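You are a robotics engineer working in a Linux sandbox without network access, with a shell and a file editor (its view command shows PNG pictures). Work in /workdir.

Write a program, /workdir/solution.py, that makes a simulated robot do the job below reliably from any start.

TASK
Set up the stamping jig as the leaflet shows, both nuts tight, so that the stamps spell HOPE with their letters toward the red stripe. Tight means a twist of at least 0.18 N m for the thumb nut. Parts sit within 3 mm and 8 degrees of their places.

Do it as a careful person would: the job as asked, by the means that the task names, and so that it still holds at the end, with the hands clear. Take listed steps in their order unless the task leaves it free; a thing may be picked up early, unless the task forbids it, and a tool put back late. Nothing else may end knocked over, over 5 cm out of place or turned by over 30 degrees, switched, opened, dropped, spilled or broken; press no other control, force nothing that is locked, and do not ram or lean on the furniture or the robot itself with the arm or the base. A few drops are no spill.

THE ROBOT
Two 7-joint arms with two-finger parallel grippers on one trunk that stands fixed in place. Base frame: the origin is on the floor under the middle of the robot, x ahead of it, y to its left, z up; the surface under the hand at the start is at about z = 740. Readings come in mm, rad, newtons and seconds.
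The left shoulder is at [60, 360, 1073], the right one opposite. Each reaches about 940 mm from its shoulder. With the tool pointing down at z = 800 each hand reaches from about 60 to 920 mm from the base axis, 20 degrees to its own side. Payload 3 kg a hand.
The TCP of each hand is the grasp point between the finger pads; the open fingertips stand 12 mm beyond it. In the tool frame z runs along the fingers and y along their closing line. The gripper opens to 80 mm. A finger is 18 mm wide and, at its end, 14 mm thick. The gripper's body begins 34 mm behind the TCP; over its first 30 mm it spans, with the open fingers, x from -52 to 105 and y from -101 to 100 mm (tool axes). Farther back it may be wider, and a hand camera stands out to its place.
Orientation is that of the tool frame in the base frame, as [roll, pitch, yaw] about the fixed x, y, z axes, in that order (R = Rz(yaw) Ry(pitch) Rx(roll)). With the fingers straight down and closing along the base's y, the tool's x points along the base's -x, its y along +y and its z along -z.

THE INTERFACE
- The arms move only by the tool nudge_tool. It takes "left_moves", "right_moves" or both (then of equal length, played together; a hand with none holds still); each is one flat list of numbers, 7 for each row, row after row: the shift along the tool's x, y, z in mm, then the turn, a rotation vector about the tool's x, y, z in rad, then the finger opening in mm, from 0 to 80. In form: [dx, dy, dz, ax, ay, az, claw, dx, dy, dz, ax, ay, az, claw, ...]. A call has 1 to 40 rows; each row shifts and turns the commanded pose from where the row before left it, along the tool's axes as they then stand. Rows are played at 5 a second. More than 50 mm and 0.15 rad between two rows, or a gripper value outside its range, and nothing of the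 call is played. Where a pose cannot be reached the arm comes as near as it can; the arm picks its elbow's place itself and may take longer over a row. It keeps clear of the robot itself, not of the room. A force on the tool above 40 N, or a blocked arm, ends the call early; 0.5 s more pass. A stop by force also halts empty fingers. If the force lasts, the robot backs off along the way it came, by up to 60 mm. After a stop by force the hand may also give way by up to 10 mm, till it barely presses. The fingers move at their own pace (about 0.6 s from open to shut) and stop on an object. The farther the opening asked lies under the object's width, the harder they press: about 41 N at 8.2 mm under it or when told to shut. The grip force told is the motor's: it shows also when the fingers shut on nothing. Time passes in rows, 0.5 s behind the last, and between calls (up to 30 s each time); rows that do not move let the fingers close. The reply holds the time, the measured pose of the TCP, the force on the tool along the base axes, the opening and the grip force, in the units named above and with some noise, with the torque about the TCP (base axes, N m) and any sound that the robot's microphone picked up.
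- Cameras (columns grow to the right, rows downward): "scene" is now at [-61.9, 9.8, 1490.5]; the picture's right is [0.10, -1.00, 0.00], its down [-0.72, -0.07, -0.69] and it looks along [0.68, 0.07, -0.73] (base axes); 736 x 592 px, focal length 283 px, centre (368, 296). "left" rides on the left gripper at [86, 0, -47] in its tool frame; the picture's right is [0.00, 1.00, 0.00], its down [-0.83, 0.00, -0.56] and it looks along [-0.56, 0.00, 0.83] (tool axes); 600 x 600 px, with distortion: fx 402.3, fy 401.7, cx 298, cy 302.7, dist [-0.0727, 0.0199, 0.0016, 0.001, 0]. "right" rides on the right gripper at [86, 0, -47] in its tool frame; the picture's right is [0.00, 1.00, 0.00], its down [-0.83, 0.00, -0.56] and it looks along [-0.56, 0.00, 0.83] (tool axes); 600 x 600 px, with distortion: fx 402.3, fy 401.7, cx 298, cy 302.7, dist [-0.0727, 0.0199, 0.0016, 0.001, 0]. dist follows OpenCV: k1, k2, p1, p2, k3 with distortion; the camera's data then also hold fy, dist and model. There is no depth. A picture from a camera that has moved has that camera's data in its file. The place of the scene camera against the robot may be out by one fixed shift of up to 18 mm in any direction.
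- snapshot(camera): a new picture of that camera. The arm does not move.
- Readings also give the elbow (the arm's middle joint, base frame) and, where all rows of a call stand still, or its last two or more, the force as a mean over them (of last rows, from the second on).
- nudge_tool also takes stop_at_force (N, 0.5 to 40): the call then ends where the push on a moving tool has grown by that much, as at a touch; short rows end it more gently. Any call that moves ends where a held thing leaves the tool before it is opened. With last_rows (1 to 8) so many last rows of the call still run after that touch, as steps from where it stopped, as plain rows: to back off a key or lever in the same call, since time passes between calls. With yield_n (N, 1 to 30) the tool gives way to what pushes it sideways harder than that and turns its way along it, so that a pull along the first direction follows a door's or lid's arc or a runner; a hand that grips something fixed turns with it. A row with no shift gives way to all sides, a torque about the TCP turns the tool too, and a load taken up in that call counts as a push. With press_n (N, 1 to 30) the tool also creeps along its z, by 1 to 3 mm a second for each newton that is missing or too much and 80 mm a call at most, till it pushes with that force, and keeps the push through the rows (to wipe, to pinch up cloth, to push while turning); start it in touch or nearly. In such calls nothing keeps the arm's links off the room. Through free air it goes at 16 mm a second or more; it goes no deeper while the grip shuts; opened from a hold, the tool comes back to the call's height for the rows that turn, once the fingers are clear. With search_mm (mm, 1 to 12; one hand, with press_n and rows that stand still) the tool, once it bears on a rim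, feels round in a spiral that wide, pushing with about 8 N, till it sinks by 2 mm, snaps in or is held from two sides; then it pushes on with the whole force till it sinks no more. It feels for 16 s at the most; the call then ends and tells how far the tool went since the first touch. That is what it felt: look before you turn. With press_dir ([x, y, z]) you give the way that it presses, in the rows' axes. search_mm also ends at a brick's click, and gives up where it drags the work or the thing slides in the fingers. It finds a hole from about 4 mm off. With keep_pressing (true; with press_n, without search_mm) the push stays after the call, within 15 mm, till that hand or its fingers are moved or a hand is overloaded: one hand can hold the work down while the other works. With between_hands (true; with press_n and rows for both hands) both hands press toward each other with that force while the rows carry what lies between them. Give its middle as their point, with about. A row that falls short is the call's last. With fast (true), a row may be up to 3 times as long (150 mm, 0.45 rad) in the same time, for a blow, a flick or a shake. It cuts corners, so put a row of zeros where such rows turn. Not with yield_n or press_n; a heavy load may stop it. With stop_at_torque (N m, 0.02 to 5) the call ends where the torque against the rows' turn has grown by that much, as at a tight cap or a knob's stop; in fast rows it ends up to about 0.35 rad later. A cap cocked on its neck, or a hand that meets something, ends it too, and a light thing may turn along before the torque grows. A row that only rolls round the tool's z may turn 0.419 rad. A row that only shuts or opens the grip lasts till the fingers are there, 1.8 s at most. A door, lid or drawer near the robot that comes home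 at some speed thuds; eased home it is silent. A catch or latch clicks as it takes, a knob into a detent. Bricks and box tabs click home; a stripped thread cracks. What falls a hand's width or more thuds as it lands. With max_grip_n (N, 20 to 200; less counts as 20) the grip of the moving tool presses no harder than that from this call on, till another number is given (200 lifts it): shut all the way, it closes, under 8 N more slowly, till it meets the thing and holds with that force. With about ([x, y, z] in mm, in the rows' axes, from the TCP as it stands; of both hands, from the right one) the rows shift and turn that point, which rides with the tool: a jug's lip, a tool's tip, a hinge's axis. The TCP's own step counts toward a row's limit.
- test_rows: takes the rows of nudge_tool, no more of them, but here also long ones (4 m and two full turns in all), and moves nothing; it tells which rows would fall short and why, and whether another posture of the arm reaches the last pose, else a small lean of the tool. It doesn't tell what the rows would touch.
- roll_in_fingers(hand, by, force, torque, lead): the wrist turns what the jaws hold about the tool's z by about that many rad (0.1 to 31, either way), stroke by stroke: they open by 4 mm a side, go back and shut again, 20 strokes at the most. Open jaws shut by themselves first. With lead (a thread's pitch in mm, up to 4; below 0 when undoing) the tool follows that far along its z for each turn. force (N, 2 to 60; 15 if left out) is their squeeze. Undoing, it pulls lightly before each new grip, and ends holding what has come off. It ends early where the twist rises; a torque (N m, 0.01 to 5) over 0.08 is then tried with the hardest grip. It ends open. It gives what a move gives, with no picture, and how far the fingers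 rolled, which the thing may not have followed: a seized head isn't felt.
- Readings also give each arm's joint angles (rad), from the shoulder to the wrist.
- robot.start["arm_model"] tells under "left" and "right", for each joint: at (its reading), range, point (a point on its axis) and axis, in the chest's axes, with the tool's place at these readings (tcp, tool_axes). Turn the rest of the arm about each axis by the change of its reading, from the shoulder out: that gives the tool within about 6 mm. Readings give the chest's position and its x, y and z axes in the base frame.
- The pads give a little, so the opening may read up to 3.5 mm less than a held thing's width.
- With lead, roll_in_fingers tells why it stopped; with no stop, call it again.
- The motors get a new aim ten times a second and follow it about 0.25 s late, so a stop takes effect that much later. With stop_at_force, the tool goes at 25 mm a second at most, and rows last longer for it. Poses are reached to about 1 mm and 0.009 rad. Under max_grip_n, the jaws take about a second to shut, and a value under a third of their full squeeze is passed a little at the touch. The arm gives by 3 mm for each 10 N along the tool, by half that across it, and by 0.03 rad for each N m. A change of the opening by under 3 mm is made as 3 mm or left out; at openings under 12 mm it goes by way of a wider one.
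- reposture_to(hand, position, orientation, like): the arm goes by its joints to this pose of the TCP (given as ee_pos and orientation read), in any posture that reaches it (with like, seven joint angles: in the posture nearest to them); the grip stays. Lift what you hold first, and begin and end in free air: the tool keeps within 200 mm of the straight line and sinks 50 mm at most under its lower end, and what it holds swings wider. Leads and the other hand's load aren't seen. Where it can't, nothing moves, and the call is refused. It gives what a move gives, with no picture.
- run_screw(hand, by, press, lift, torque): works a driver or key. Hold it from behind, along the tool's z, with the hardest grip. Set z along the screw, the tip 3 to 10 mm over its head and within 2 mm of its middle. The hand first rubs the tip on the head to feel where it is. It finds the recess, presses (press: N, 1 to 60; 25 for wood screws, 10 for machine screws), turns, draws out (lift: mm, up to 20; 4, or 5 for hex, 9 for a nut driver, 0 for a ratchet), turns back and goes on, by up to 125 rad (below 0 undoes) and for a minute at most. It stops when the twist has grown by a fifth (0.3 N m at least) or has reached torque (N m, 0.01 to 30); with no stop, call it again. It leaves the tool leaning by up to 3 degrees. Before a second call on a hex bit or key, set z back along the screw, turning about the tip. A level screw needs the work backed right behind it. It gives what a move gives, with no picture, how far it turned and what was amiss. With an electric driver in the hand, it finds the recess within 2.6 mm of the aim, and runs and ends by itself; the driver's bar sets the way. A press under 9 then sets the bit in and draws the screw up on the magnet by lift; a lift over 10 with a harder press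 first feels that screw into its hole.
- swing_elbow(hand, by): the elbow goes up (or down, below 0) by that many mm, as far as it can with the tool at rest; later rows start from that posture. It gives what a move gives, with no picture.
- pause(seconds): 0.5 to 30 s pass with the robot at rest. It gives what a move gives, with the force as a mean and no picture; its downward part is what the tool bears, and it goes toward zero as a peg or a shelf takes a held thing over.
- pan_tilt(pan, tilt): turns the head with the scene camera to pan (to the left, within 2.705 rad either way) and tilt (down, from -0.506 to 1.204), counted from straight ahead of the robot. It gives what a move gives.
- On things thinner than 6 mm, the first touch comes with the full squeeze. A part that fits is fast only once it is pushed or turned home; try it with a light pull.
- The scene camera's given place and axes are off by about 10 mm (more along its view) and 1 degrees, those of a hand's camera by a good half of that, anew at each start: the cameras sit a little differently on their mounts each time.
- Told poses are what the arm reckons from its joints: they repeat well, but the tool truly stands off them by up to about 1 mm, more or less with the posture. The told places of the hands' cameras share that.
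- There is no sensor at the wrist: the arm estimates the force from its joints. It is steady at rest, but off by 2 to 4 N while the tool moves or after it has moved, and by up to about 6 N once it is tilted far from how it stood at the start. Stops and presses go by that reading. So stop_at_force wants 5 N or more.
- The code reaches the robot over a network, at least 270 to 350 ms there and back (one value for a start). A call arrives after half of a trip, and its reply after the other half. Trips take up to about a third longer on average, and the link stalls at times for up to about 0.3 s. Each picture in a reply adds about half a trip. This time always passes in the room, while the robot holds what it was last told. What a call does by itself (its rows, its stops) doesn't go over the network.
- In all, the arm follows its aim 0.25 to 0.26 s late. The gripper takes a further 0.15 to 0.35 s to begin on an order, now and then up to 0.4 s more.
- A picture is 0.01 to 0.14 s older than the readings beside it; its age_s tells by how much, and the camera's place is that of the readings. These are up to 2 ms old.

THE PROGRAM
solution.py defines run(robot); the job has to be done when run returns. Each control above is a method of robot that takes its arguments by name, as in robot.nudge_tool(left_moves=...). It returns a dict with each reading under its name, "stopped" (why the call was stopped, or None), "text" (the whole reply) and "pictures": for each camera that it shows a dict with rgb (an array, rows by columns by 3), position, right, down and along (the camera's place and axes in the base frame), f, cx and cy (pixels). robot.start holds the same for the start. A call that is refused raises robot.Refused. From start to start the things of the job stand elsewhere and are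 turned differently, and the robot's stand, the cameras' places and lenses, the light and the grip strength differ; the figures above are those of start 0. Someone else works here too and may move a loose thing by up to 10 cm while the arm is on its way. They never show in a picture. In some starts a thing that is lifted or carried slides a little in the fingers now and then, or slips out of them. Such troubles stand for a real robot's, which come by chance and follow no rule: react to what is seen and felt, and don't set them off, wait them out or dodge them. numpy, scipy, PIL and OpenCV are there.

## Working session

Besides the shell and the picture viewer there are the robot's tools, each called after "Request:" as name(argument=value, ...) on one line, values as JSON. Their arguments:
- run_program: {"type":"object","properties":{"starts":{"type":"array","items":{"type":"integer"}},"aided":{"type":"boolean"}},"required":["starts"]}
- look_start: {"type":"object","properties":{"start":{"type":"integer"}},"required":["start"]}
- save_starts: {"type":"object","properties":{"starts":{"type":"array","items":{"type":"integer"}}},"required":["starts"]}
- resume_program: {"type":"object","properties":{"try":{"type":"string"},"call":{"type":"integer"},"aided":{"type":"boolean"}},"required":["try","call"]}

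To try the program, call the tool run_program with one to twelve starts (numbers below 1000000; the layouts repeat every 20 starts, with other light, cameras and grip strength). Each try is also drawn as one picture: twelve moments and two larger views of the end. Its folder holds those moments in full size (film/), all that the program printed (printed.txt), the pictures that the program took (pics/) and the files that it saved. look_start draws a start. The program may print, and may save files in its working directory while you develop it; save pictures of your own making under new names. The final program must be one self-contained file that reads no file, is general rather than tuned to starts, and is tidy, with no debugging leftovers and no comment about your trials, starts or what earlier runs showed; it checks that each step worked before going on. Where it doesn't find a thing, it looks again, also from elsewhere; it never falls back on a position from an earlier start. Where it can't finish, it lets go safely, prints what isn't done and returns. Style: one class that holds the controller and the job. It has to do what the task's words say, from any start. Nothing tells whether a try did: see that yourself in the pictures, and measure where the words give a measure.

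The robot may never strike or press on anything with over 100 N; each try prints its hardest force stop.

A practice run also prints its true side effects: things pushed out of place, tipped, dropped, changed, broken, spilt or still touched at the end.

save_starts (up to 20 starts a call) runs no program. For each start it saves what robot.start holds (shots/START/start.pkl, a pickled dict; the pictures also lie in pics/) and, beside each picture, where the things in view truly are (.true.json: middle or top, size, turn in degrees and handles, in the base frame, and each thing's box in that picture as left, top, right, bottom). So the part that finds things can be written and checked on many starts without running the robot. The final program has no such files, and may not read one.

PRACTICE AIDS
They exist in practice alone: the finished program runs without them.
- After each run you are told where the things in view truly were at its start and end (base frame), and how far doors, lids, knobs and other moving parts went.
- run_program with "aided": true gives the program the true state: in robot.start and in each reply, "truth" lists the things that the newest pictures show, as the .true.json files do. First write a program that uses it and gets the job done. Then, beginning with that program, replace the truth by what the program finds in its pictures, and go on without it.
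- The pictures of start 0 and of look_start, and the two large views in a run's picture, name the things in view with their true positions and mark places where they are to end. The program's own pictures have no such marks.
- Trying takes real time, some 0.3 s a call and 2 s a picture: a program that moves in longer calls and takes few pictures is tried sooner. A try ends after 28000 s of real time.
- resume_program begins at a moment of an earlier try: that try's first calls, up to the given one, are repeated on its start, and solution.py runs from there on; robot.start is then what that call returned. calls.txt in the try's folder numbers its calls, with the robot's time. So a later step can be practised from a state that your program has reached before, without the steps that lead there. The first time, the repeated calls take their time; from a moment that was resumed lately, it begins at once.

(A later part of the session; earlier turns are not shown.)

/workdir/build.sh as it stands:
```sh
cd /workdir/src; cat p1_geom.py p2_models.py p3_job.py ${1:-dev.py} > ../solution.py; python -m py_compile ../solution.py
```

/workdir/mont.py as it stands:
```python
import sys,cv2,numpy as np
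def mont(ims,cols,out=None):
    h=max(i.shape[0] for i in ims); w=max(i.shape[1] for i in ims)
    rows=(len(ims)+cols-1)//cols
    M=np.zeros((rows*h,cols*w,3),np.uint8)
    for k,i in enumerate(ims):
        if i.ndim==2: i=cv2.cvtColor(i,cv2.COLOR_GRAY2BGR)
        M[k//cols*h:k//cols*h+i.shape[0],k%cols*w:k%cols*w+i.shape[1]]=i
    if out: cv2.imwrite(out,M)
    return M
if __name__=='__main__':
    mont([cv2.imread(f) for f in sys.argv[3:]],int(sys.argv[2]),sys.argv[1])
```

```bash
cd /workdir && sed -n 1270,1600p solution.py
```

```text
        self.travel(hand, goal(kind.way_in + 12))
        for probe in PROBES:
            view = self.look(hand)
            self.check_grip(view)
            if on_jig(seat):
                self.follow_jig(view)
            if (part.kind == "nut" and lean(part.grip) > 0.3
                    or self.clearance(goal(0), self.reading[hand + "_width"], self.obstacles()) < -2):
                raise RuntimeError(f"the {part.kind} has slid too far in the fingers")
            self.settle(hand, goal(kind.way_in + 4, probe), 0.3, apply(part.grip, kind.keys))
            self.lower_to(hand, goal(-2.5)[2, 3])
            if part.kind != "stamp":
                self.check_grip(self.look(hand))
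            high = (apply(self.pose_of(part), kind.keys) - apply(self.placed(seat), kind.keys))[:, 2]
            if abs(high).max() < kind.slack and proof():
                return
            self.rise(hand, max(5, kind.way_in + 10 - high.min()), 4.0)
        raise RuntimeError(f"the {part.kind} does not go in")

    def release(self, seat=None):
        part = self.held
        part.pose = inverse(self.board) @ self.pose_of(part) if seat is None else seat
        self.held, part.seated = None, seat is not None and on_jig(seat)
        self.grip(part.hand, self.reading[part.hand + "_width"] + 10)
        self.rise(part.hand, HOVER)

    def put_back(self):
        """Sets the held part down where it was taken from, or failing that straight down."""
        part = self.held
        if self.attempt(lambda: self.travel(part.hand, shift(z=30) @ self.taken_at)):
            self.settle(part.hand, shift(z=25) @ self.taken_at, 0.5)
        if self.held:
            self.lower_to(part.hand, self.board[2, 3] + TABLE_Z)
            self.release()
            self.forget(part)

    def move(self, part, hands, ways, seats):
        """Takes a part and sets it in one of some seats; tells whether there was a grasp that allows it."""
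        plan = self.choose_grasp(part, hands, ways, seats)
        if plan:
            self.pick(part, plan)
            self.insert(plan.seat)
            self.release(plan.seat)
        return plan is not None

    def move_aside(self, part, ways, suits):
        """Takes a part that lies awkwardly and lays it, as level as may be, on a free spot that suits the next step.

        Tells whether there was a grasp for that.
        """
        plan = self.choose_grasp(part, RIGHT_FIRST, ways)
        if plan is None:
            return False
        self.pick(part, plan)
        hand, box, obstacles = plan.hand, KINDS[part.kind].box, self.obstacles()
        outline = apply(part.grip, edges_of(part)[:, 0] if part.kind == "nut" else corners(box))
        up = apply(turn(y=np.pi), part.grip[:3, 1 if part.kind == "stamp" else 2])
        axis, swing = np.cross(up, (0, 0, 1)), np.arctan2(length(up[:2]), up[2])

        def laying(x, y, yaw, angle):
            axes = turn(z=yaw) @ turn(*angle * axis / (length(axis) + 1e-9)) @ turn(y=np.pi)
            points = apply(axes, outline)
            return self.board @ shift(x, y) @ shift(*-points.mean(0)[:2], -points[:, 2].min()) @ axes

        def effort(choice):
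            return (length(place(laying(*choice)) - place(self.tool[hand])) / 100 - 60 * choice[3]
                    + abs(wrap(choice[2] - heading(self.tool[hand]))))

        spots = product((-50, -20, 15), (-230, -190, -150, -120, 115, 190), np.arange(-3, 3.3, 0.4))
        angles = {min(swing, angle) for angle in np.arange(0.1, 0.9, 0.04)}
        for *spot, angle in sorted([(*spot, angle) for spot in spots for angle in angles], key=effort):
            tool, rest = laying(*spot, angle), laying(*spot, swing) @ part.grip
            if (self.spare_reach(hand, tool) > 12
                    and self.clearance(shift(z=1.5) @ tool, plan.width + 12, obstacles) > 1
                    and least_gap(rest, [solid(np.eye(4), box)], obstacles[len(FLOORS):]) > 17
                    and suits(new_part(part.kind, levelled(part.kind, inverse(self.board) @ rest)))):
                self.travel(hand, shift(z=25) @ tool)
                self.lower_to(hand, tool[2, 3] - 15)
                self.release()
                self.forget(part)
                return True
        raise RuntimeError(f"no free spot for the {part.kind}")

    def plan_drag(self, part):
        """A hand, the pose of its shut fingertips on a part, and a free way from there to more room; or None."""
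        (middle, half), obstacles = self.solid_of(part), self.obstacles(part)
        along, shares = middle[:3, half.argmax()], np.linspace(0, 1, 6)
        top = shift(*place(middle) + (0, 0, min(half / (abs(middle[2, :3]) + 1e-6))))
        overs = [top @ hand_axes(np.arctan2(along[1], along[0]) + side) @ shift(z=-12) for side in (0, np.pi)]

        def ease(way):
            tried = sum(length(place(middle) + way - goal) < 20 for goal in self.dragged_to)
            return (min(5, max(self.clearance(shift(*way) @ over, 45, obstacles) for over in overs))
                    - length(way) / 20 - 5 * tried)

        def free(hand, tool, ways):
            return all(self.spare_reach(hand, pose) > 8 and self.clearance(pose, 0, obstacles) > 1
                       for pose in [shift(*way) @ tool for way in ways])

        def touching(roll, off, side, tilt, yaw):
            """Leaning fingertips touch with their lowest edge."""
            return (shift(*off * (half.max() - 13) * along + side * np.cross(along, (0, 0, 1))) @ top
                    @ hand_axes(yaw, tilt, roll) @ shift(9 * np.sign(tilt), 14 * np.sign(roll), -12))

        angles, tilts = np.arange(16) * np.pi / 8, (0, 0.1, -0.1, 0.3, -0.3, 0.6)
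        choices = [*product([0], (0, 0.5, -0.5), (0, 3.5, -3.5), tilts, angles),
                   *product((0.2, -0.2, 0.45, -0.45), [0], [0], (*tilts, 0.2, 0.45), angles)]
        touches = [(hand, tool) for tool in (touching(*choice) for choice in choices) for hand in RIGHT_FIRST
                   if free(hand, tool, [(0, 0, 0), (0, 0, HOVER)])]
        for way in sorted((apply(turn(z=angle), (far, 0, 0)) for angle in angles for far in (25, 45, 70)),
                          key=ease, reverse=True):
            gaps = [least_gap(shift(*share * way[:2], 3), [(middle, half)], obstacles) for share in shares]
            if min(gaps) > min(gaps[0], 1.5) - 0.5:
                for hand, tool in touches:
                    if free(hand, tool, np.outer(shares[1:], way)):
                        return hand, tool, way

    def drag(self, part):
        """Drags a part that no grasp can reach to where there is more room; tells whether there was a way for that."""
        plan = None if part.kind == "stamp" and lean(part.pose) < 0.5 else self.plan_drag(part)
        if plan:
            hand, tool, way = plan
            self.dragged_to.append(place(self.solid_of(part)[0]) + way)
            self.travel(hand, shift(z=HOVER) @ tool, 0.0)
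            self.settle(hand, shift(z=15) @ tool, 1.0)
            self.lower_to(hand, tool[2, 3] - 6)
            self.rise(hand, -2)
            self.follow(hand, self.track(hand, [shift(*way) @ self.tool[hand]], 4.0), stop_at_force=20)
            self.rise(hand, HOVER)
            self.forget(part)
        return plan is not None

    # ------------------------------------------------------------ the job

    def prepare(self):
        if self.board is None:
            self.find_board()
        views = []
        for hand in RIGHT_FIRST:
            if hand not in self.camera_offset:
                self.calibrate(hand)
            if not self.colours:
                self.read_stamps()
            views += self.survey(hand)
        self.leaflet = guess_leaflet([self.screened(view) for view in views], self.board)
        self.search(views)
        self.prepared = True

    def work_on(self, parts, *steps):
        """Takes the first step that can be done with one of some parts; the last resort is to drag one."""
        if not any(step(part) for step in (*steps, self.drag) for part in parts):
            self.forget(*parts)
            raise RuntimeError(f"the {parts[0].kind} cannot be reached")

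    def mount(self, part, hands, seats):
        """Sets a plate, guide or stamp in its seat and checks it there; tells whether there was a grasp for that."""
        if not self.move(part, hands, from_above(part.kind), seats):
            return False
        view = self.look(part.hand)
        self.attempt(lambda: self.follow_jig(view))
        self.confirm(part, view)
        return True

    def mount_bar(self, kind):
        ways, seats = from_above(kind), [SEATS[kind], SEATS[kind] @ turn(z=np.pi)]
        self.work_on(
            self.need(kind), lambda bar: self.mount(bar, LEFT_FIRST, seats),
            lambda bar: self.move_aside(bar, ways, lambda laid: self.choose_grasp(laid, LEFT_FIRST, ways, seats)))

    def plan_nut(self, nut):
        """A grasp with which a nut can be screwed onto a stud that has room round it for the fingers, or None."""
        others = [place(self.pose_of(part)) for part in self.parts
                  if part.kind == "nut" and part is not nut and part is not self.held]
        free = [seat for seat in NUT_SEATS if all(length(place(self.placed(seat)) - other) > 70 for other in others)]
        for hand in RIGHT_FIRST if free and nut.pose[2, 2] > 0.999 else ():
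            seat = max(free, key=lambda seat: SIDE[hand] * seat[1, 3])
            if self.spare_reach(hand, self.placed(seat) @ hand_axes(0)) > 12:
                plan = self.choose_grasp(nut, [hand], [NUT_UPRIGHT])
                if plan:
                    plan.seat = seat
                    return plan

    def mount_nut(self):
        self.work_on(
            self.need("nut"), self.start_nut,
            lambda nut: self.move_aside(nut, [NUT_ANYHOW if nut.pose[2, 2] > 0.5 else NUT_TOPPLED], self.plan_nut))

    def start_nut(self, nut):
        """Sets a nut on a stud and turns it until the thread holds it; tells whether there was a grasp for that."""
        def thread_holds():
            self.play(plan.hand, [[0, 0, 0, 0, 0, 0.2]] * 12, press_n=4, about=[float(nut.grip[0, 3]), 0.0, 0.0])
            before = self.tool[plan.hand][2, 3]
            return not self.rise(plan.hand, 6, 1.0, stop_at_force=6) and self.tool[plan.hand][2, 3] - before < 2.5

        plan = self.plan_nut(nut)
        if plan:
            self.pick(nut, plan)
            self.insert(plan.seat @ turn(z=-SIDE[plan.hand] * QUARTER - heading(inverse(nut.grip))), thread_holds)
            self.release(plan.seat)
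        return plan is not None

    def tighten(self, nut):
        """Runs a started nut down its stud and tightens it."""
        hand, y, rolled = nut.hand, nut.pose[1, 3], 0.0

        def around(z):
            return self.jig @ shift(z=z) @ nut.pose @ hand_axes(-SIDE[hand] * QUARTER)

        def centre():
            self.grip(hand, 44.0)
            self.follow_jig(self.look(hand))
            self.settle(hand, around(1.5), 0.6)

        def roll(by, torque):
            centre()
            reply = self.take(self.robot.roll_in_fingers(hand=hand, by=by, force=60, torque=torque, lead=PITCH))
            nut.pose = shift(0, y, max(NUT_HOME_Z, nut.pose[2, 3] - PITCH * reply["fingers rolled"] / (2 * np.pi)))
            return reply

        self.travel(hand, around(HOVER), 44.0)
        for _ in range(6):
            reply = roll(31, SNUG)
            rolled += reply["fingers rolled"]
            # A weak grip slips on the tight nut before the wrist feels the twist.
            if reply["stopped"] and nut.pose[2, 3] < NUT_HOME_Z + 1.5 or rolled > 55:
                break
        roll(4, TIGHT)
        # Where the grip is weak, slow strokes take the nut further than the quick ones.
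        for _ in range(SLOW_STROKES):
            centre()
            self.grip(hand, 0.0)
            if self.reading[hand + "_finger_force"] > FIRM_GRIP:
                break
            self.play(hand, [[0, 0, 0, 0, 0, 0.006]] * 160)
        self.grip(hand, 44.0)
        self.rise(hand, HOVER)
        self.settle(hand, around(HOVER), 3.0)
        view = self.look(hand)
        self.follow_jig(view)
        pose, found = refine(edges_of(nut), [self.screened(view, nut)], self.pose_of(nut),
                             (0.3, 0.3, 4, 1e-3, 1e-3, 1e-3), (12, 8, 5, 3, 2, 2))
        if found > KINDS["nut"].sure:
            nut.pose = shift(0, y, (inverse(self.jig) @ pose)[2, 3])
        elif not reply["stopped"]:
            self.lose(nut, "is not on its stud")
        if nut.pose[2, 3] > NUT_HOME_Z + 2.5:
            raise RuntimeError("the nut is not yet down on the guide")
        nut.pose, nut.tight = shift(0, y, NUT_HOME_Z), True

    def mount_stamp(self):
        """Brings a stamp a step nearer to its socket."""
        known = [part.letter for part in self.parts]
        for letter in WORD:
            if letter not in known:
                return self.find_stamp(letter)
        stamps = sorted(self.loose("stamp"), key=lambda stamp: (lean(stamp.pose) < 0.5, WORD.index(stamp.letter)))
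        self.work_on(stamps,
                     lambda stamp: self.set_stamp(stamp) if lean(stamp.pose) < 0.5 else self.stand_stamp_up(stamp))

    def free_slots(self, stamp):
        others = [place(other.pose) for other in self.loose("stamp") if other is not stamp]
        return [seat for seat in RACK_SEATS[::-1] if all(length(place(seat) - other) > 15 for other in others)]

    def set_stamp(self, stamp):
        """Sets an upright stamp in its socket, or else turns it in the rack; tells whether either was done."""
        turned = [seat @ turn(z=angle) for angle in (0, QUARTER, -QUARTER) for seat in self.free_slots(stamp)
                  if abs(angle) < abs(heading(stamp.pose)) - 0.6]
        return (self.mount(stamp, RIGHT_FIRST, [SOCKET_SEATS[WORD.index(stamp.letter)]])
                or self.move(stamp, ["right"], from_above("stamp", (1, -1, 0, 2)), turned))

    def stand_stamp_up(self, stamp):
        """Stands a fallen stamp in the rack, or else lays it where that is easier; tells whether either was done."""
        seats = [seat @ turn(z=QUARTER) for seat in self.free_slots(stamp)]
        if not self.move(stamp, ["right"], [STAMP_ASLANT], seats):
            return self.move_aside(stamp, STAMP_LYING,
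                                   lambda laid: self.choose_grasp(laid, ["right"], [STAMP_ASLANT], seats[:1]))
        if not self.find_label(stamp):
            raise RuntimeError("the stamp has not stayed in the rack")
        return True

    def inspect(self):
        """Checks from the side of the red stripe that the stamps stand in their sockets and spell the word."""
        view = self.look_at("right", apply(inverse(self.board) @ self.jig, (0, 0, 80)), 0, -0.2, 190)
        self.follow_jig(view)
        for stamp in self.seated("stamp"):
            if read_letter(view, self.confirm(stamp, view), WORD) != stamp.letter:
                self.lose(stamp, "does not show its letter")
        self.inspected = True

    def left_to_do(self):
        """What is not done yet, in the leaflet's order, each with its next step."""
        slack = [nut for nut in self.seated("nut") if not nut.tight]
        tasks = [(not self.prepared, "find the things", self.prepare),
                 (not self.seated("plate"), "lay the plate over the studs", lambda: self.mount_bar("plate")),
                 (not self.seated("guide"), "set the guide on the plate", lambda: self.mount_bar("guide")),
                 (slack, "tighten a nut", lambda: self.tighten(slack[0])),
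                 (len(self.seated("nut")) < len(STUDS), "screw on a nut", self.mount_nut),
                 (len(self.seated("stamp")) < len(WORD), "set the stamps", self.mount_stamp),
                 (not self.inspected, "check the word", self.inspect)]
        return [(name, step) for due, name, step in tasks if due]

    def attempt(self, step):
        """Does a step; tells whether it worked."""
        try:
            step()
        except (RuntimeError, ValueError, self.robot.Refused) as why:
            print(why)
            return False
        return True

    def run(self):
        setbacks = 0
        for _ in range(MOST_STEPS):
            if not self.left_to_do() or setbacks >= MOST_SETBACKS_IN_A_ROW:
                break
            setbacks += 1
            if self.attempt(self.left_to_do()[0][1]):
                setbacks, self.barred = 0, []
            if self.held:
                self.attempt(self.put_back)
        for hand in SIDE:
            self.attempt(lambda: self.park(hand))
        names = [name for name, _ in self.left_to_do()]
        print("Not done: " + ", ".join(names) if names else f"The jig is set up and spells {WORD}.")


def run(robot):
    StampingJob(robot).run()
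```

```bash
cd /workdir && P=runs/050_start149/pics && python mont.py v/m149.png 4 $P/117_right.png $P/140_left.png $P/149_left.png $P/192_left.png $P/198_right.png $P/204_right.png $P/236_right.png $P/238_right.png && cat src/dev.py | head -80
```

```text
# ================================================================ development wrapper
import pickle, time, traceback, os
np.set_printoptions(suppress=True, precision=2, linewidth=200)
LOG = open("log.txt", "w", buffering=1)
def log(*a): print(*a, file=LOG)
def brief(x):
    if isinstance(x, np.ndarray) and x.shape == (4, 4): return f"<{place(x).round(1)} yaw{np.degrees(heading(x)):.1f} lean{np.degrees(lean(x)):.1f}>"
    if hasattr(x, "kind"): return f"{x.kind}{x.letter or ''}{brief(x.pose)}"
    if hasattr(x, "merit"): return f"plan[{x.hand[0]} {brief(x.grasp)} o{x.opening:.0f} m{x.merit:.1f}]"
    if isinstance(x, SimpleNamespace): return f"view{getattr(x, 'n', '')}"
    if isinstance(x, (list, tuple)): return "(" + ",".join(brief(v) for v in x[:8]) + ")"
    if isinstance(x, (float, np.floating)): return f"{x:.2f}"
    if isinstance(x, np.ndarray) and x.size > 8: return "arr"
    if isinstance(x, dict) or callable(x): return "."
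    return str(x).replace("\n", "")
class Tap:
    def __init__(s, robot, n=0):
        s.r = robot; s.n = n; s.start = robot.start; s.Refused = robot.Refused; s.t = 0; s.truth = []; s.hook = None
    def __getattr__(s, name):
        def call(**kw):
            if s.hook: s.hook(name, kw)
            out = getattr(s.r, name)(**kw); s.n += 1; s.t = out.get("time_s", s.t)
            if name == "snapshot": s.pic = out["pictures"]; s.truth = out.get("truth", [])
            else:
                h = kw.get("hand") or ("left" if "left_moves" in kw else "right")
                ex = {k: v for k, v in out.items() if not k.startswith(("left_", "right_", "chest", "head", "left j", "right j", "stopped in")) and k not in ("stopped", "text", "time_s", "truth", "pictures")}
                o = {k: v for k, v in kw.items() if "moves" not in k}
                log(f"        #{s.n} t{s.t} {name[:5]} {h[0]} rows{len(kw.get(h + '_moves', [])) // 7} {o or ''} p{out[h + '_ee_pos']} F{out[h + '_force']} T{out[h + '_wrist_torque']} w{out[h + '_width']}/{out[h + '_finger_force']} q {np.round(out[h + '_joint angles'], 1)} e{out[h + '_elbow'][2]:.0f}", (out["stopped"] or "")[:70], ex or "", "OUTOFREACH" * ("out of reach" in out["text"]))
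            return out
        return call
DEPTH = [0]
def traced(name, fn):
    def wrapper(self, *a, **k):
        ind = " " * DEPTH[0]; log(f"{ind}> {name}{brief(a) if name != 'attempt' else ''} #{self.robot.n}"); DEPTH[0] += 1; t0 = time.process_time(); FOUND[0] = 0
        if name in SAVE: pickle.dump({k: v for k, v in vars(self).items() if k != "robot" and not callable(v)}, open(f"state{self.robot.n}_{name}.pkl", "wb"))
        try: out = fn(self, *a, **k)
        except RuntimeError as e: log(f"{ind}! {name}: {e}"); raise
        finally: DEPTH[0] -= 1
        extra = ""
        if name == "check_grip": extra = f"grip {place(self.held.grip)} pitch {np.degrees(np.arctan2(self.held.grip[0, 2], -self.held.grip[2, 2])):.1f} roll {np.degrees(self.held.grip[1, 2]):.1f} found {self.held.found:.2f} at {brief(inverse(self.jig) @ a[0].tool @ self.held.grip)} " + truth_of(self, self.held.kind, a[0].tool @ self.held.grip)
        if name in ("measure", "tighten"): extra = f"{a[0].found:.2f} " + brief(a[0]) + truth_of(self, a[0].kind, self.pose_of(a[0]))
        if name in ("follow_jig", "calibrate", "find_board"): extra = brief(self.jig) + f" found {FOUND[0]:.2f}"
        if name in ("find_loose", "read_stamps", "find_stamp"): extra = " ".join(brief(p) + f"{p.found:.2f}" for p in self.parts if not p.seated and (p.kind == "stamp") == (name != "find_loose"))
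        log(f"{ind}< {name} {brief(out) if out is not None else ''} {extra} cpu{time.process_time() - t0:.1f}")
        return out
    return wrapper
def truth_of(self, kind, pose):
    mid = apply(pose, (0, 0, KINDS[kind].box[2][0] / 2)); ts = [t for t in self.robot.truth if kind in t["name"].split()]
    if not ts: return ""
    t = min(ts, key=lambda t: length(mid - t["centre"]))
    return f" ERR{(mid - t['centre']).round(1)} tilt{t['tilt']} yaw{t['yaw']}"
SAVE = ("attempt", "insert", "pick", "tighten", "check_grip", "measure", "follow_jig", "find_loose")
TRACE = SAVE + ("lower_to", "settle", "find_board", "calibrate", "need", "read_stamps", "find_label", "find_stamp", "confirm", "choose_grasp", "release", "put_back", "move", "move_aside", "drag", "plan_drag", "prepare", "mount_bar", "mount_nut", "mount_stamp", "inspect")
for _n in TRACE: setattr(StampingJob, _n, traced(_n, getattr(StampingJob, _n)))
FOUND = [0]
_fit, _letter = fit, read_letter
def fit(*a):
    out = _fit(*a); FOUND[0] = max(FOUND[0], out[1]); return out
def read_letter(view, stamp, word):
    out = _letter(view, stamp, word); log("letter", out, np.array([letter_match(view, stamp, l) for l in word])); return out
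_look = StampingJob.look
def look(self, hand):
    view = _look(self, hand); view.n = self.robot.n
    pic = dict(self.robot.pic[hand]); pic["rgb"] = cv2.imencode(".png", pic["rgb"])[1]
    pickle.dump(dict(pic=pic, hand=hand, truth=self.robot.truth, reading={k: v for k, v in self.reading.items() if k != "pictures"}), open(f"view{view.n}.pkl", "wb"))
    return view
StampingJob.look = look
RESUME = None
FAULTS = None
def run(robot):
    try:
        if RESUME is None:
            job = StampingJob(Tap(robot))
            if FAULTS: exec(FAULTS, {**globals(), "job": job, "robot": robot})
            job.run()
        else:
            now = job = StampingJob.__new__(StampingJob); t = robot.pause(seconds=0.5)["time_s"]
            f = min(RESUME[0], key=lambda f: abs(pickle.load(open(f, "rb"))["reading"]["time_s"] - t)); log(f)
```

View /workdir/v/m149.png

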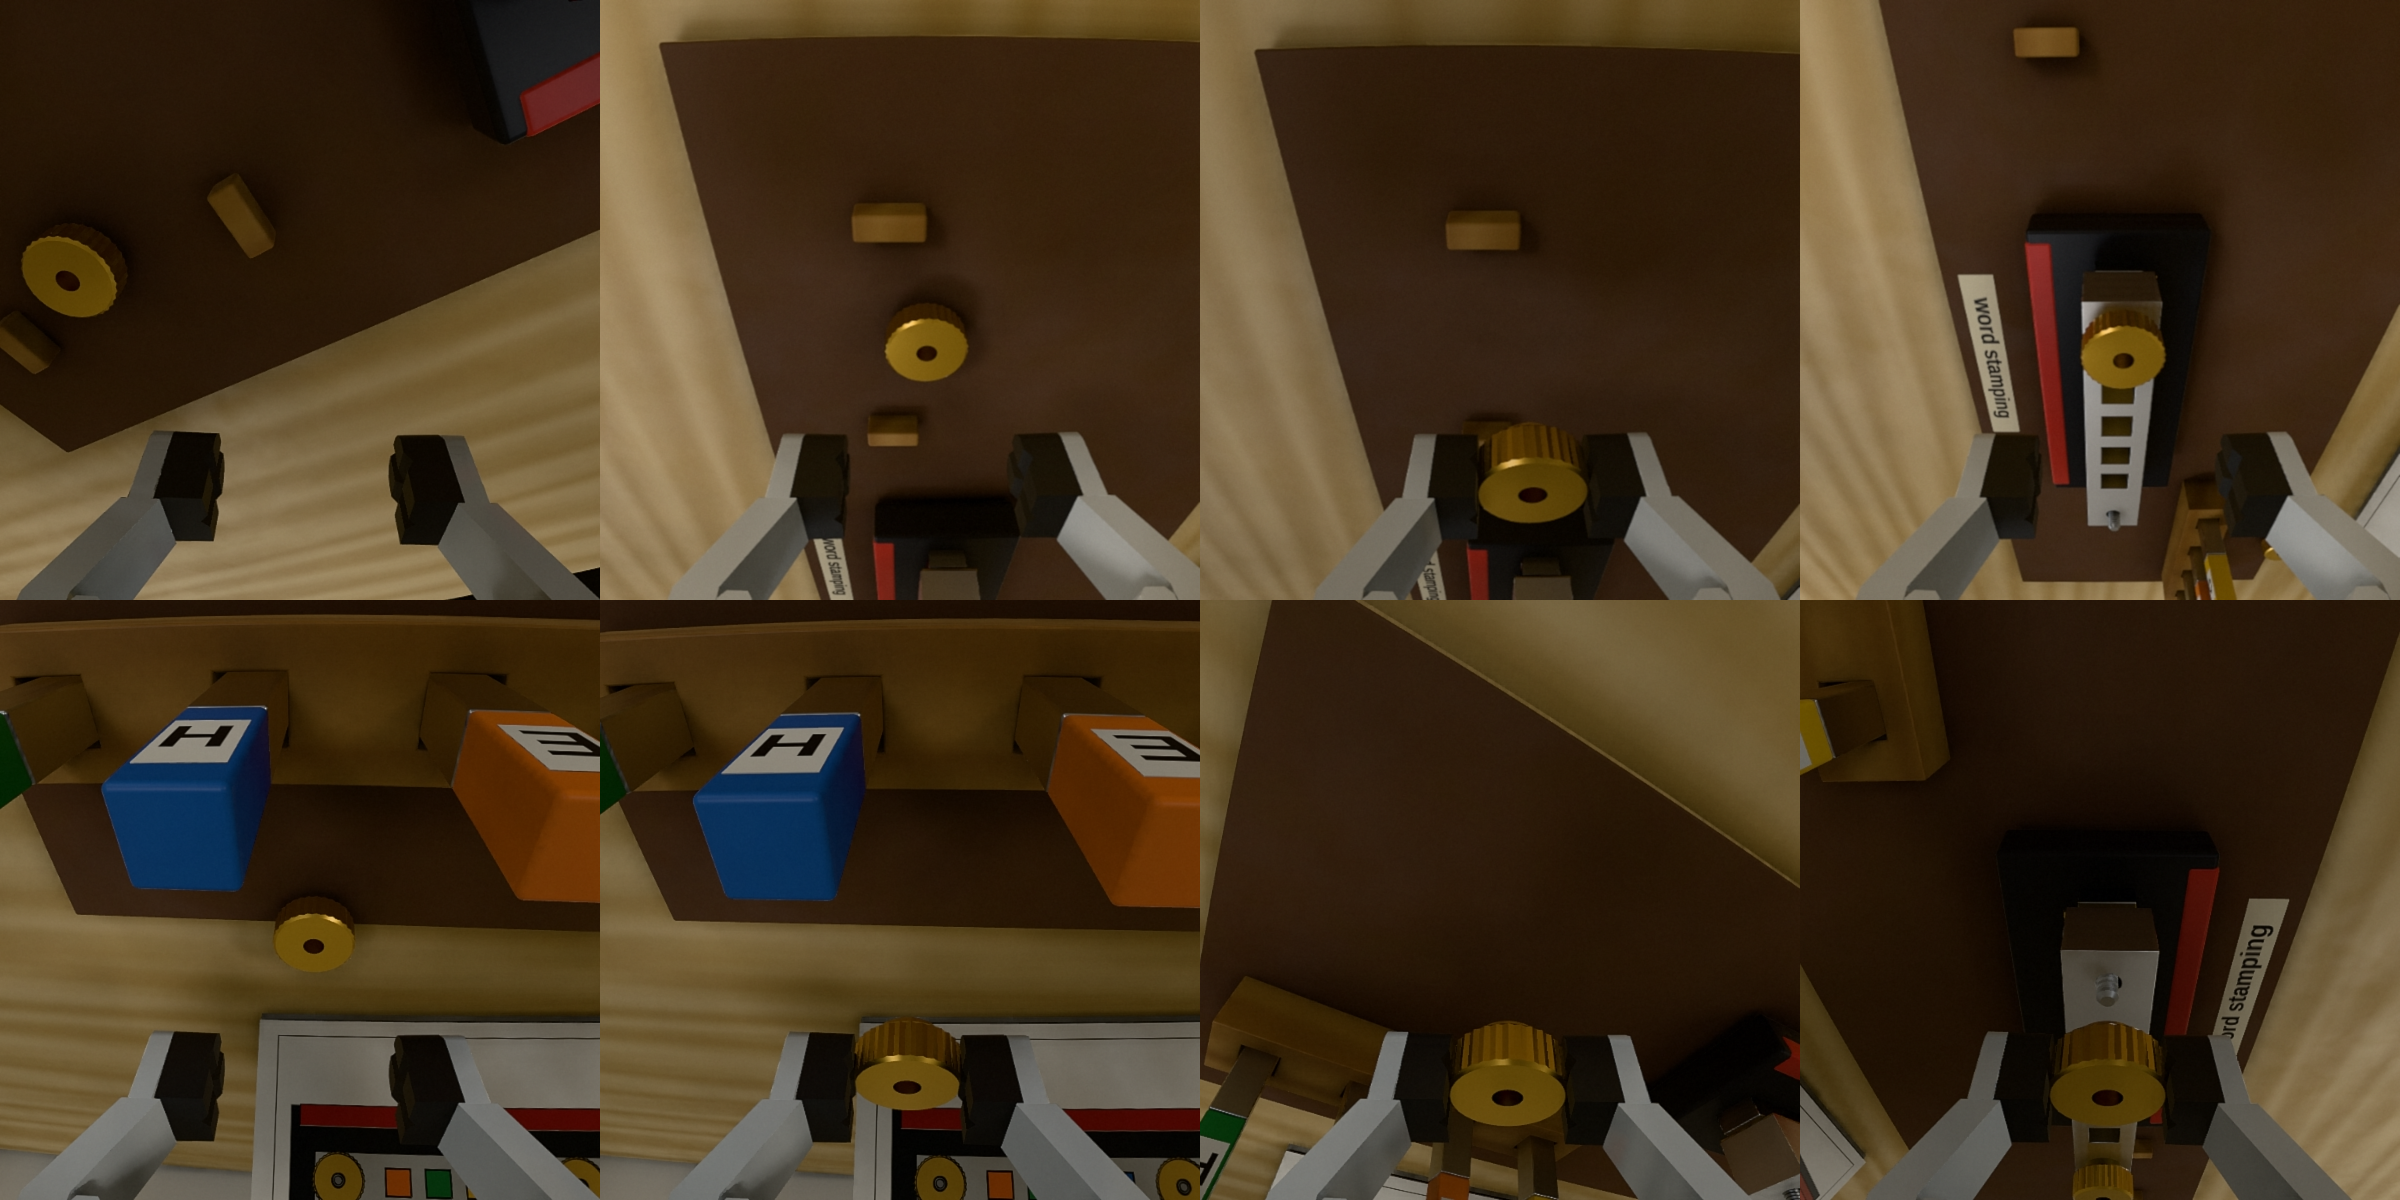

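```bash
cd /workdir && sh build.sh && tail -3 solution.py && cat lg.sh
```

```text
            exec(RESUME[1], {**globals(), "job": job, "robot": robot})
    except Exception as e:
        log(traceback.format_exc()); print("EXC", repr(e))
# compact log: lg.sh run from-call to-call
awk -v a=$2 -v b=$3 '{ if (match($0,/^ *#[0-9]+/)) { s=$1; n=substr(s,2)+0 } else if (match($0,/#[0-9]+$/)) n=substr($0,RSTART+1)+0; if (n>=a && n<=b) print }' /workdir/runs/$1/log.txt | grep -v "^ *> \(check_grip\|follow_jig\|settle\|lower_to\|measure\|attempt\|release\|need\|choose_grasp\|move(\|confirm\)" | sed 's/  */ /g; s/ nudge//; s/ rows/ r/; s/cpu[0-9.]*//; s/{.stopped in row.*//; s/, /,/g; s/: the force on the tool changed by as.*/ TOUCH/; s/stopped in row/row/; s/ (\(left\|right\) hand)//; s/{.stop_at_force.: 6}/saf/; s/ lean0.0//g; s/ yaw-\?0.0>/>/g; s/ T\[[^]]*\]//; s/ t[0-9.]* / /; s/ q7 [-0-9.]*//' | grep -v "^ \?< \(settle\|release\|pick\|insert\|attempt\|need\|move\|confirm\|mount_[a-z]*\) *\(True\|False\)\? *$" | if [ -z "$CALLS" ]; then grep -v "^ #"; else cat; fi | cut -c1-${W:-200}
```

Request:
run_program(starts=[149])

```text
start 149: the program ran to its end; ended at 970 s after 311 calls; force stops 0; side effects: none; picture: runs/051_start149/film.png
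truly, at the start (base frame, mm): brass name plate middle [662.0, 190.0, 760.0], turned -90.0 degrees; stamp guide middle [732.0, 190.0, 759.0], turned -90.0 degrees; blue letter stamp middle [752.0, -205.0, 785.0], turned -90.0 degrees; yellow letter stamp middle [752.0, -125.0, 785.0], turned -90.0 degrees; green letter stamp middle [752.0, -245.0, 785.0], turned -90.0 degrees; orange letter stamp middle [752.0, -165.0, 785.0], turned -90.0 degrees; thumb nut middle [619.0, 150.0, 756.0], turned 153.0 degrees; thumb nut middle [824.0, -192.0, 756.0], turned -160.0 degrees; stamping jig middle [687.0, 0.0, 777.0], turned -90.0 degrees; brown job board middle [717.0, 0.0, 755.0], turned -90.0 degrees; pendant box middle [572.0, -610.0, 749.0], turned -86.0 degrees
truly, at the end (base frame, mm): brass name plate middle [684.0, 1.0, 778.0], turned -90.0 degrees; stamp guide middle [684.0, 1.0, 788.0], turned -90.0 degrees; blue letter stamp middle [684.0, 31.0, 814.0], turned -90.0 degrees; yellow letter stamp middle [684.0, 11.0, 814.0], turned -90.0 degrees; green letter stamp middle [684.0, -9.0, 814.0], turned -90.0 degrees; orange letter stamp middle [684.0, -29.0, 814.0], turned -90.0 degrees; thumb nut middle [685.0, -60.0, 805.0], turned 79.0 degrees; thumb nut middle [685.0, 60.0, 805.0], turned -125.0 degrees; teal mailer left inner wall middle [482.0, -636.0, 741.0], turned to -0.0 degrees (shut 90.0, open 0.0); teal mailer left wall top middle [482.0, -665.0, 741.0], turned to -0.0 degrees (shut 90.0, open 0.0); pendant box middle [572.0, -610.0, 749.0], turned -86.0 degrees; teal mailer left front ear middle [406.0, -703.0, 741.0], turned to -0.0 degrees (shut 90.0, open 0.0); teal mailer left outer wall middle [482.0, -695.0, 741.0], turned to -0.0 degrees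 (shut 90.0, open 0.0); teal mailer left back ear middle [559.0, -703.0, 741.0], turned to 0.0 degrees (shut 90.0, open 0.0); wax tin middle [662.0, -610.0, 748.0], turned -90.0 degrees; teal mailer front wall middle [405.0, -810.0, 741.0], turned to 0.0 degrees (shut 90.0, open 0.0)
truly, parts that move: teal mailer left inner wall turns from 90 (shut) to 0 (open) degrees: -0 at the start, -0 to -0 on the way, -0 at the end; teal mailer left wall top turns from 90 (shut) to 0 (open) degrees: -0 at the start, -0 to -0 on the way, -0 at the end; teal mailer left front ear turns from 90 (shut) to 0 (open) degrees: -0 at the start, -0 to -0 on the way, -0 at the end; teal mailer left outer wall turns from 90 (shut) to 0 (open) degrees: -0 at the start, -0 to -0 on the way, -0 at the end; teal mailer left back ear turns from 90 (shut) to 0 (open) degrees: 0 at the start, 0 to 0 on the way, 0 at the end; teal mailer front wall turns from 90 (shut) to 0 (open) degrees: 0 at the start, 0 to 0 on the way, 0 at the end
The jig is set up and spells HOPE.
```

```bash
cd /workdir && cat > solution.py <<'E'
def run(robot):
    s = robot.start
    print(s.get("stopped"), {k: s[k] for k in s if k.endswith(("ee_pos", "_force", "_width")) or k == "time_s"})
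E
CALLS=1 W=230 sh lg.sh 051_start149 125 160 | head -70
```

```text
 #125 r r3 p[686.3,-59.0,863.2] F[-0.8,-2.1,0.4] w44.0/0.1 q [ 0.2 0.7 0.3 1.6 -0.2 0.9 -1. ] e1261 
 < follow_jig <[685.5 1.2 750. ]> found 0.97 
 #127 r r4 p[686.5,-58.9,820.0] F[2.2,-1.3,-1.1] w44.0/0.1 q [ 0.2 0.8 0.2 1.6 -0.2 0.8 -1. ] e1239 
 #128 r r2 p[686.0,-58.9,820.4] F[2.1,-0.6,-0.9] w44.0/0.1 q [ 0.2 0.8 0.2 1.6 -0.2 0.8 -1. ] e1240 
 #129 roll_ r r0 {'hand': 'right','by': 31,'force': 60,'torque': 0.3,'lead': 1.0} p[685.6,-59.2,817.7] F[1.2,-1.5,-0.8] w38.6/0.0 q [ 0.7 0.8 -0.3 1.6 0.3 0.8 2. ] e1236 {'fingers rolled': 19.024,'strokes': 7} 
 #130 r r3 p[685.6,-59.2,817.7] F[1.2,-1.3,-0.8] w44.5/0.0 q [ 0.7 0.8 -0.3 1.6 0.3 0.8 2. ] e1236 
 < follow_jig <[685.7 1.3 749.8] yaw-0.3> found 0.99 
 #132 r r24 p[685.2,-58.2,817.3] F[0.5,-0.3,-0.3] w44.5/0.0 q [ 0.2 0.8 0.3 1.6 -0.3 0.8 -0.9] e1237 
 #133 roll_ r r0 {'hand': 'right','by': 31,'force': 60,'torque': 0.3,'lead': 1.0} p[685.6,-59.2,816.0] F[-0.6,-1.6,-0.5] w39.5/0.0 q [ 0.2 0.8 0.3 1.6 -0.3 0.8 -1.1] e1236 the twist at the wrist rose to the torque asked for {'fing
 #134 r r3 p[685.7,-59.2,816.0] F[-0.6,-1.7,-0.6] w44.5/0.0 q [ 0.2 0.8 0.3 1.6 -0.3 0.8 -1.1] e1236 
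 < follow_jig <[685.5 0.3 750.3] yaw-0.1> found 0.93 
 #136 r r3 p[685.9,-60.1,815.3] F[1.0,-1.5,-1.8] w44.5/0.1 q [ 0.2 0.8 0.3 1.6 -0.3 0.8 -1. ] e1236 
 #137 r r2 p[685.5,-58.8,815.1] F[2.3,-1.9,-1.2] w44.5/0.0 q [ 0.2 0.8 0.3 1.6 -0.3 0.8 -1. ] e1236 
 #138 r r2 p[685.7,-60.0,815.1] F[1.8,-0.9,-0.3] w44.5/0.1 q [ 0.2 0.8 0.3 1.6 -0.3 0.8 -1. ] e1236 
 #139 roll_ r r0 {'hand': 'right','by': 4,'force': 60,'torque': 0.45,'lead': 1.0} p[685.4,-59.6,815.0] F[-1.1,-2.5,0.7] w39.5/0.1 q [ 0.3 0.8 0.2 1.6 -0.2 0.8 -0.5] e1239 the twist at the wrist rose to the torque asked for {'finge
 #140 r r3 p[685.4,-59.6,815.1] F[-1.0,-2.6,0.7] w43.5/0.1 q [ 0.3 0.8 0.2 1.6 -0.2 0.8 -0.5] e1239 
 < follow_jig <[685.2 0.4 750. ]> found 0.99 
 #142 r r5 p[685.7,-60.0,815.1] F[0.0,-0.6,0.1] w43.5/0.2 q [ 0.2 0.8 0.3 1.6 -0.3 0.8 -1. ] e1236 
 #143 r r3 p[685.5,-59.8,814.9] F[-0.1,0.1,0.4] w24.5/42.7 q [ 0.2 0.8 0.3 1.6 -0.3 0.8 -1. ] e1236 
 #144 r r3 p[685.5,-59.8,815.0] F[-0.1,-0.1,-1.2] w43.5/0.0 q [ 0.2 0.8 0.3 1.6 -0.3 0.8 -1. ] e1236 
 #145 r r3 p[685.7,-59.3,858.9] F[-1.0,-0.2,-1.0] w43.5/0.1 q [ 0.2 0.7 0.3 1.6 -0.3 0.9 -1. ] e1258 
 #146 r r2 p[685.9,-59.7,859.5] F[-0.5,-0.7,-0.2] w43.5/0.0 q [ 0.2 0.7 0.3 1.6 -0.3 0.9 -1. ] e1258 
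 < follow_jig <[685.4 1.7 749.3] yaw-0.3> found 0.96 
 < tighten 0.89 nut<[ 0. -60. 63.3]> 
 > mount_nut() #147
 < need (nut<[ 136.2 -191.6 15. ]>) 
 < choose_grasp 
 < choose_grasp 
 > move_aside(nut<[ 136.2 -191.6 15. ]>,(.),.) #147
 < choose_grasp plan[r <[-6.6 0.4 6.4] yaw-0.6 lean5.8> o40 m5.7] 
 > pick(nut<[ 136.2 -191.6 15. ]>,plan[r <[-6.6 0.4 6.4] yaw-0.6 lean5.8> o40 m5.7]) #147
 #148 r r15 p[816.1,-190.1,815.0] F[0.3,-2.8,-2.5] w43.5/0.0 q [ 0.3 1. -0.1 1.2 -0. 0.9 0.3] e1171 
 #149 r r3 p[816.2,-190.0,815.4] F[-0.4,-1.9,-1.9] w39.5/0.1 q [ 0.3 1. -0.1 1.2 -0. 0.9 0.3] e1171 
 < measure True 0.92 nut<[ 136.4 -192.2 15. ]> 
 #151 r r3 p[817.0,-190.5,790.4] F[3.3,-1.5,-1.8] w39.5/0.1 q [ 0.3 1.1 -0.1 1.2 -0. 0.9 0.3] e1155 
 #152 r r6 saf p[817.0,-190.3,769.3] F[-0.2,-1.5,-2.7] w39.5/0.2 q [ 0.3 1.1 -0.1 1.1 -0. 0.8 0.3] e1140 
 < lower_to -0.84 
 #153 r r3 p[817.0,-190.4,769.2] F[-0.2,-1.5,-2.6] w24.5/43.0 q [ 0.3 1.1 -0.1 1.1 -0. 0.8 0.3] e1140 
 #154 r r6 {'stop_at_force': 15} p[817.0,-190.8,794.3] F[0.9,-1.4,-2.1] w24.5/43.1 q [ 0.3 1.1 -0.1 1.2 -0. 0.9 0.3] e1157 
 #155 r r2 p[816.9,-190.8,814.2] F[-0.1,-0.9,-0.5] w24.5/43.3 q [ 0.3 1. -0.1 1.2 -0. 0.9 0.3] e1170 
 < check_grip grip [-6.16 -0.4 6.06] pitch -5.1 roll -0.1 found 0.72 at <[ 139.2 -192.7 59.5] yaw0.3 lean2.7> 
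 < choose_grasp plan[r <[-0. -0. 1.5] yaw29.5> o40 m11.5] 
 #157 r r12 p[661.0,-185.9,793.5] F[2.8,-1.3,-2.0] w24.5/42.9 q [ 0.4 0.6 -0.1 2. -0. 0.5 0.5] e1279 
 #158 r r21 saf p[660.8,-186.5,769.3] F[0.9,1.4,-1.5] w24.5/43.2 q [ 0.4 0.7 -0.1 2. -0. 0.4 0.5] e1265 row 16 TOUCH
 #159 r r9 saf p[660.8,-186.4,769.3] F[1.1,1.5,-1.8] w24.5/43.0 q [ 0.4 0.7 -0.1 2. -0. 0.4 0.5] e1265 row 3 TOUCH
 < lower_to 16.08 
 #160 r r3 p[660.8,-186.4,769.3] F[1.3,1.7,-1.7] w34.6/0.0 q [ 0.4 0.7 -0.1 2. -0. 0.4 0.5] e1265 
```

Request:
resume_program(try="050_start149", call=162)

```text
start 149: the program ran to its end; ended at 520 s after 0 calls; force stops 0; side effects: none; picture: runs/052_start149/film.png
truly, at the start (base frame, mm): brass name plate middle [662.0, 190.0, 760.0], turned -90.0 degrees; stamp guide middle [732.0, 190.0, 759.0], turned -90.0 degrees; blue letter stamp middle [752.0, -205.0, 785.0], turned -90.0 degrees; yellow letter stamp middle [752.0, -125.0, 785.0], turned -90.0 degrees; green letter stamp middle [752.0, -245.0, 785.0], turned -90.0 degrees; orange letter stamp middle [752.0, -165.0, 785.0], turned -90.0 degrees; thumb nut middle [619.0, 150.0, 756.0], turned 153.0 degrees; thumb nut middle [824.0, -192.0, 756.0], turned -160.0 degrees; stamping jig middle [687.0, 0.0, 777.0], turned -90.0 degrees; brown job board middle [717.0, 0.0, 755.0], turned -90.0 degrees; pendant box middle [572.0, -610.0, 749.0], turned -86.0 degrees
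truly, at the end (base frame, mm): stamp guide middle [686.0, 2.0, 788.0], turned -90.0 degrees; blue letter stamp middle [752.0, -205.0, 785.0], turned -90.0 degrees; yellow letter stamp middle [752.0, -125.0, 785.0], turned -90.0 degrees; green letter stamp middle [752.0, -245.0, 785.0], turned -90.0 degrees; orange letter stamp middle [752.0, -165.0, 785.0], turned -90.0 degrees; thumb nut middle [686.0, 61.0, 805.0], turned 143.0 degrees; thumb nut middle [824.0, -192.0, 756.0], turned -160.0 degrees; stamping jig middle [686.0, 1.0, 777.0], turned -90.0 degrees; brown job board middle [717.0, 0.0, 755.0], turned -90.0 degrees; stamping jig leaflet middle [978.0, -2.0, 873.0], turned -87.0 degrees; teal mailer left inner wall middle [482.0, -636.0, 741.0], turned to -0.0 degrees (shut 90.0, open 0.0); teal mailer left wall top middle [482.0, -665.0, 741.0], turned to -0.0 degrees (shut 90.0, open 0.0); pendant box middle [572.0, -610.0, 749.0], turned -86.0 degrees; teal mailer left front ear middle [406.0, -703.0, 741.0], turned to -0.0 degrees (shut 90.0, open 0.0); teal mailer left outer wall middle [482.0, -695.0, 741.0], turned to -0.0 degrees (shut 90.0, open 0.0); teal mailer left back ear middle [559.0, -703.0, 741.0], turned to 0.0 degrees (shut 90.0, open 0.0)
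truly, parts that move: teal mailer left inner wall turns from 90 (shut) to 0 (open) degrees: -0 at the start, -0 to -0 on the way, -0 at the end; teal mailer left wall top turns from 90 (shut) to 0 (open) degrees: -0 at the start, -0 to -0 on the way, -0 at the end; teal mailer left front ear turns from 90 (shut) to 0 (open) degrees: -0 at the start, -0 to -0 on the way, -0 at the end; teal mailer left outer wall turns from 90 (shut) to 0 (open) degrees: -0 at the start, -0 to -0 on the way, -0 at the end; teal mailer left back ear turns from 90 (shut) to 0 (open) degrees: 0 at the start, 0 to 0 on the way, 0 at the end; teal mailer front wall turns from 90 (shut) to 0 (open) degrees: 0 at the start, 0 to 0 on the way, 0 at the end
None {'time_s': 519.6, 'left_ee_pos': [685.8, 61.7, 857.1], 'left_force': [0.0, 1.7, -0.6], 'left_width': 43.8, 'left_finger_force': 0.0, 'right_ee_pos': [398.9, -509.4, 1033.5], 'right_force': [0.7, -3.0, -1.3], 'right_width': 80.0, 'right_finger_force': 0.0}
```

Request:
resume_program(try="050_start149", call=245)

```text
start 149: the program ran to its end; ended at 893 s after 0 calls; force stops 1, the hardest at 40 N; side effects: none; picture: runs/053_start149/film.png
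truly, at the start (base frame, mm): brass name plate middle [662.0, 190.0, 760.0], turned -90.0 degrees; stamp guide middle [732.0, 190.0, 759.0], turned -90.0 degrees; blue letter stamp middle [752.0, -205.0, 785.0], turned -90.0 degrees; yellow letter stamp middle [752.0, -125.0, 785.0], turned -90.0 degrees; green letter stamp middle [752.0, -245.0, 785.0], turned -90.0 degrees; orange letter stamp middle [752.0, -165.0, 785.0], turned -90.0 degrees; thumb nut middle [619.0, 150.0, 756.0], turned 153.0 degrees; thumb nut middle [824.0, -192.0, 756.0], turned -160.0 degrees; stamping jig middle [687.0, 0.0, 777.0], turned -90.0 degrees; brown job board middle [717.0, 0.0, 755.0], turned -90.0 degrees; pendant box middle [572.0, -610.0, 749.0], turned -86.0 degrees
truly, at the end (base frame, mm): stamp guide middle [684.0, 1.0, 788.0], turned -90.0 degrees; blue letter stamp middle [752.0, -205.0, 785.0], turned -90.0 degrees; yellow letter stamp middle [752.0, -125.0, 785.0], turned -90.0 degrees; green letter stamp middle [752.0, -245.0, 785.0], turned -90.0 degrees; orange letter stamp middle [752.0, -165.0, 785.0], turned -90.0 degrees; thumb nut middle [683.0, 60.0, 805.0], turned 144.0 degrees; thumb nut middle [685.0, -60.0, 805.0], turned -121.0 degrees; stamping jig middle [684.0, 0.0, 777.0], turned -89.0 degrees; brown job board middle [717.0, 0.0, 755.0], turned -90.0 degrees; stamping jig leaflet middle [978.0, -2.0, 873.0], turned -87.0 degrees
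truly, parts that move: teal mailer left inner wall turns from 90 (shut) to 0 (open) degrees: -0 at the start, -0 to -0 on the way, -0 at the end; teal mailer left wall top turns from 90 (shut) to 0 (open) degrees: -0 at the start, -0 to -0 on the way, -0 at the end; teal mailer left front ear turns from 90 (shut) to 0 (open) degrees: -0 at the start, -0 to -0 on the way, -0 at the end; teal mailer left outer wall turns from 90 (shut) to 0 (open) degrees: -0 at the start, -0 to -0 on the way, -0 at the end; teal mailer left back ear turns from 90 (shut) to 0 (open) degrees: 0 at the start, 0 to 0 on the way, 0 at the end; teal mailer front wall turns from 90 (shut) to 0 (open) degrees: 0 at the start, 0 to 0 on the way, 0 at the end
None {'time_s': 893.1, 'left_ee_pos': [400.6, 510.2, 1032.5], 'left_force': [-1.0, 0.6, -1.0], 'left_width': 79.8, 'left_finger_force': 0.0, 'right_ee_pos': [684.0, -59.9, 859.2], 'right_force': [0.4, -0.6, -3.2], 'right_width': 44.0, 'right_finger_force': 0.0}
```

Request:
resume_program(try="050_start149", call=226)

```text
start 149: the program ran to its end; ended at 778 s after 0 calls; force stops 1, the hardest at 40 N; side effects: none; picture: runs/054_start149/film.png
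truly, at the start (base frame, mm): brass name plate middle [662.0, 190.0, 760.0], turned -90.0 degrees; stamp guide middle [732.0, 190.0, 759.0], turned -90.0 degrees; blue letter stamp middle [752.0, -205.0, 785.0], turned -90.0 degrees; yellow letter stamp middle [752.0, -125.0, 785.0], turned -90.0 degrees; green letter stamp middle [752.0, -245.0, 785.0], turned -90.0 degrees; orange letter stamp middle [752.0, -165.0, 785.0], turned -90.0 degrees; thumb nut middle [619.0, 150.0, 756.0], turned 153.0 degrees; thumb nut middle [824.0, -192.0, 756.0], turned -160.0 degrees; stamping jig middle [687.0, 0.0, 777.0], turned -90.0 degrees; brown job board middle [717.0, 0.0, 755.0], turned -90.0 degrees; pendant box middle [572.0, -610.0, 749.0], turned -86.0 degrees
truly, at the end (base frame, mm): brass name plate middle [685.0, 1.0, 778.0], turned -89.0 degrees; stamp guide middle [684.0, 1.0, 788.0], turned -89.0 degrees; blue letter stamp middle [752.0, -205.0, 785.0], turned -90.0 degrees; yellow letter stamp middle [752.0, -125.0, 785.0], turned -90.0 degrees; green letter stamp middle [752.0, -245.0, 785.0], turned -90.0 degrees; orange letter stamp middle [752.0, -165.0, 785.0], turned -90.0 degrees; thumb nut middle [684.0, 60.0, 805.0], turned 144.0 degrees; thumb nut middle [685.0, -60.0, 808.0], turned 102.0 degrees; stamping jig middle [684.0, 0.0, 777.0], turned -89.0 degrees; brown job board middle [717.0, 0.0, 755.0], turned -90.0 degrees; stamping jig leaflet middle [978.0, -2.0, 873.0], turned -87.0 degrees
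truly, parts that move: teal mailer left inner wall turns from 90 (shut) to 0 (open) degrees: -0 at the start, -0 to -0 on the way, -0 at the end; teal mailer left wall top turns from 90 (shut) to 0 (open) degrees: -0 at the start, -0 to -0 on the way, -0 at the end; teal mailer left front ear turns from 90 (shut) to 0 (open) degrees: -0 at the start, -0 to -0 on the way, -0 at the end; teal mailer left outer wall turns from 90 (shut) to 0 (open) degrees: -0 at the start, -0 to -0 on the way, -0 at the end; teal mailer left back ear turns from 90 (shut) to 0 (open) degrees: 0 at the start, 0 to 0 on the way, 0 at the end; teal mailer front wall turns from 90 (shut) to 0 (open) degrees: 0 at the start, 0 to 0 on the way, 0 at the end
None {'time_s': 778.2, 'left_ee_pos': [400.4, 510.2, 1032.4], 'left_force': [0.5, 1.1, -1.6], 'left_width': 79.8, 'left_finger_force': 0.1, 'right_ee_pos': [684.8, -59.0, 818.0], 'right_force': [0.8, -1.4, 0.1], 'right_width': 38.7, 'right_finger_force': 0.0}
```

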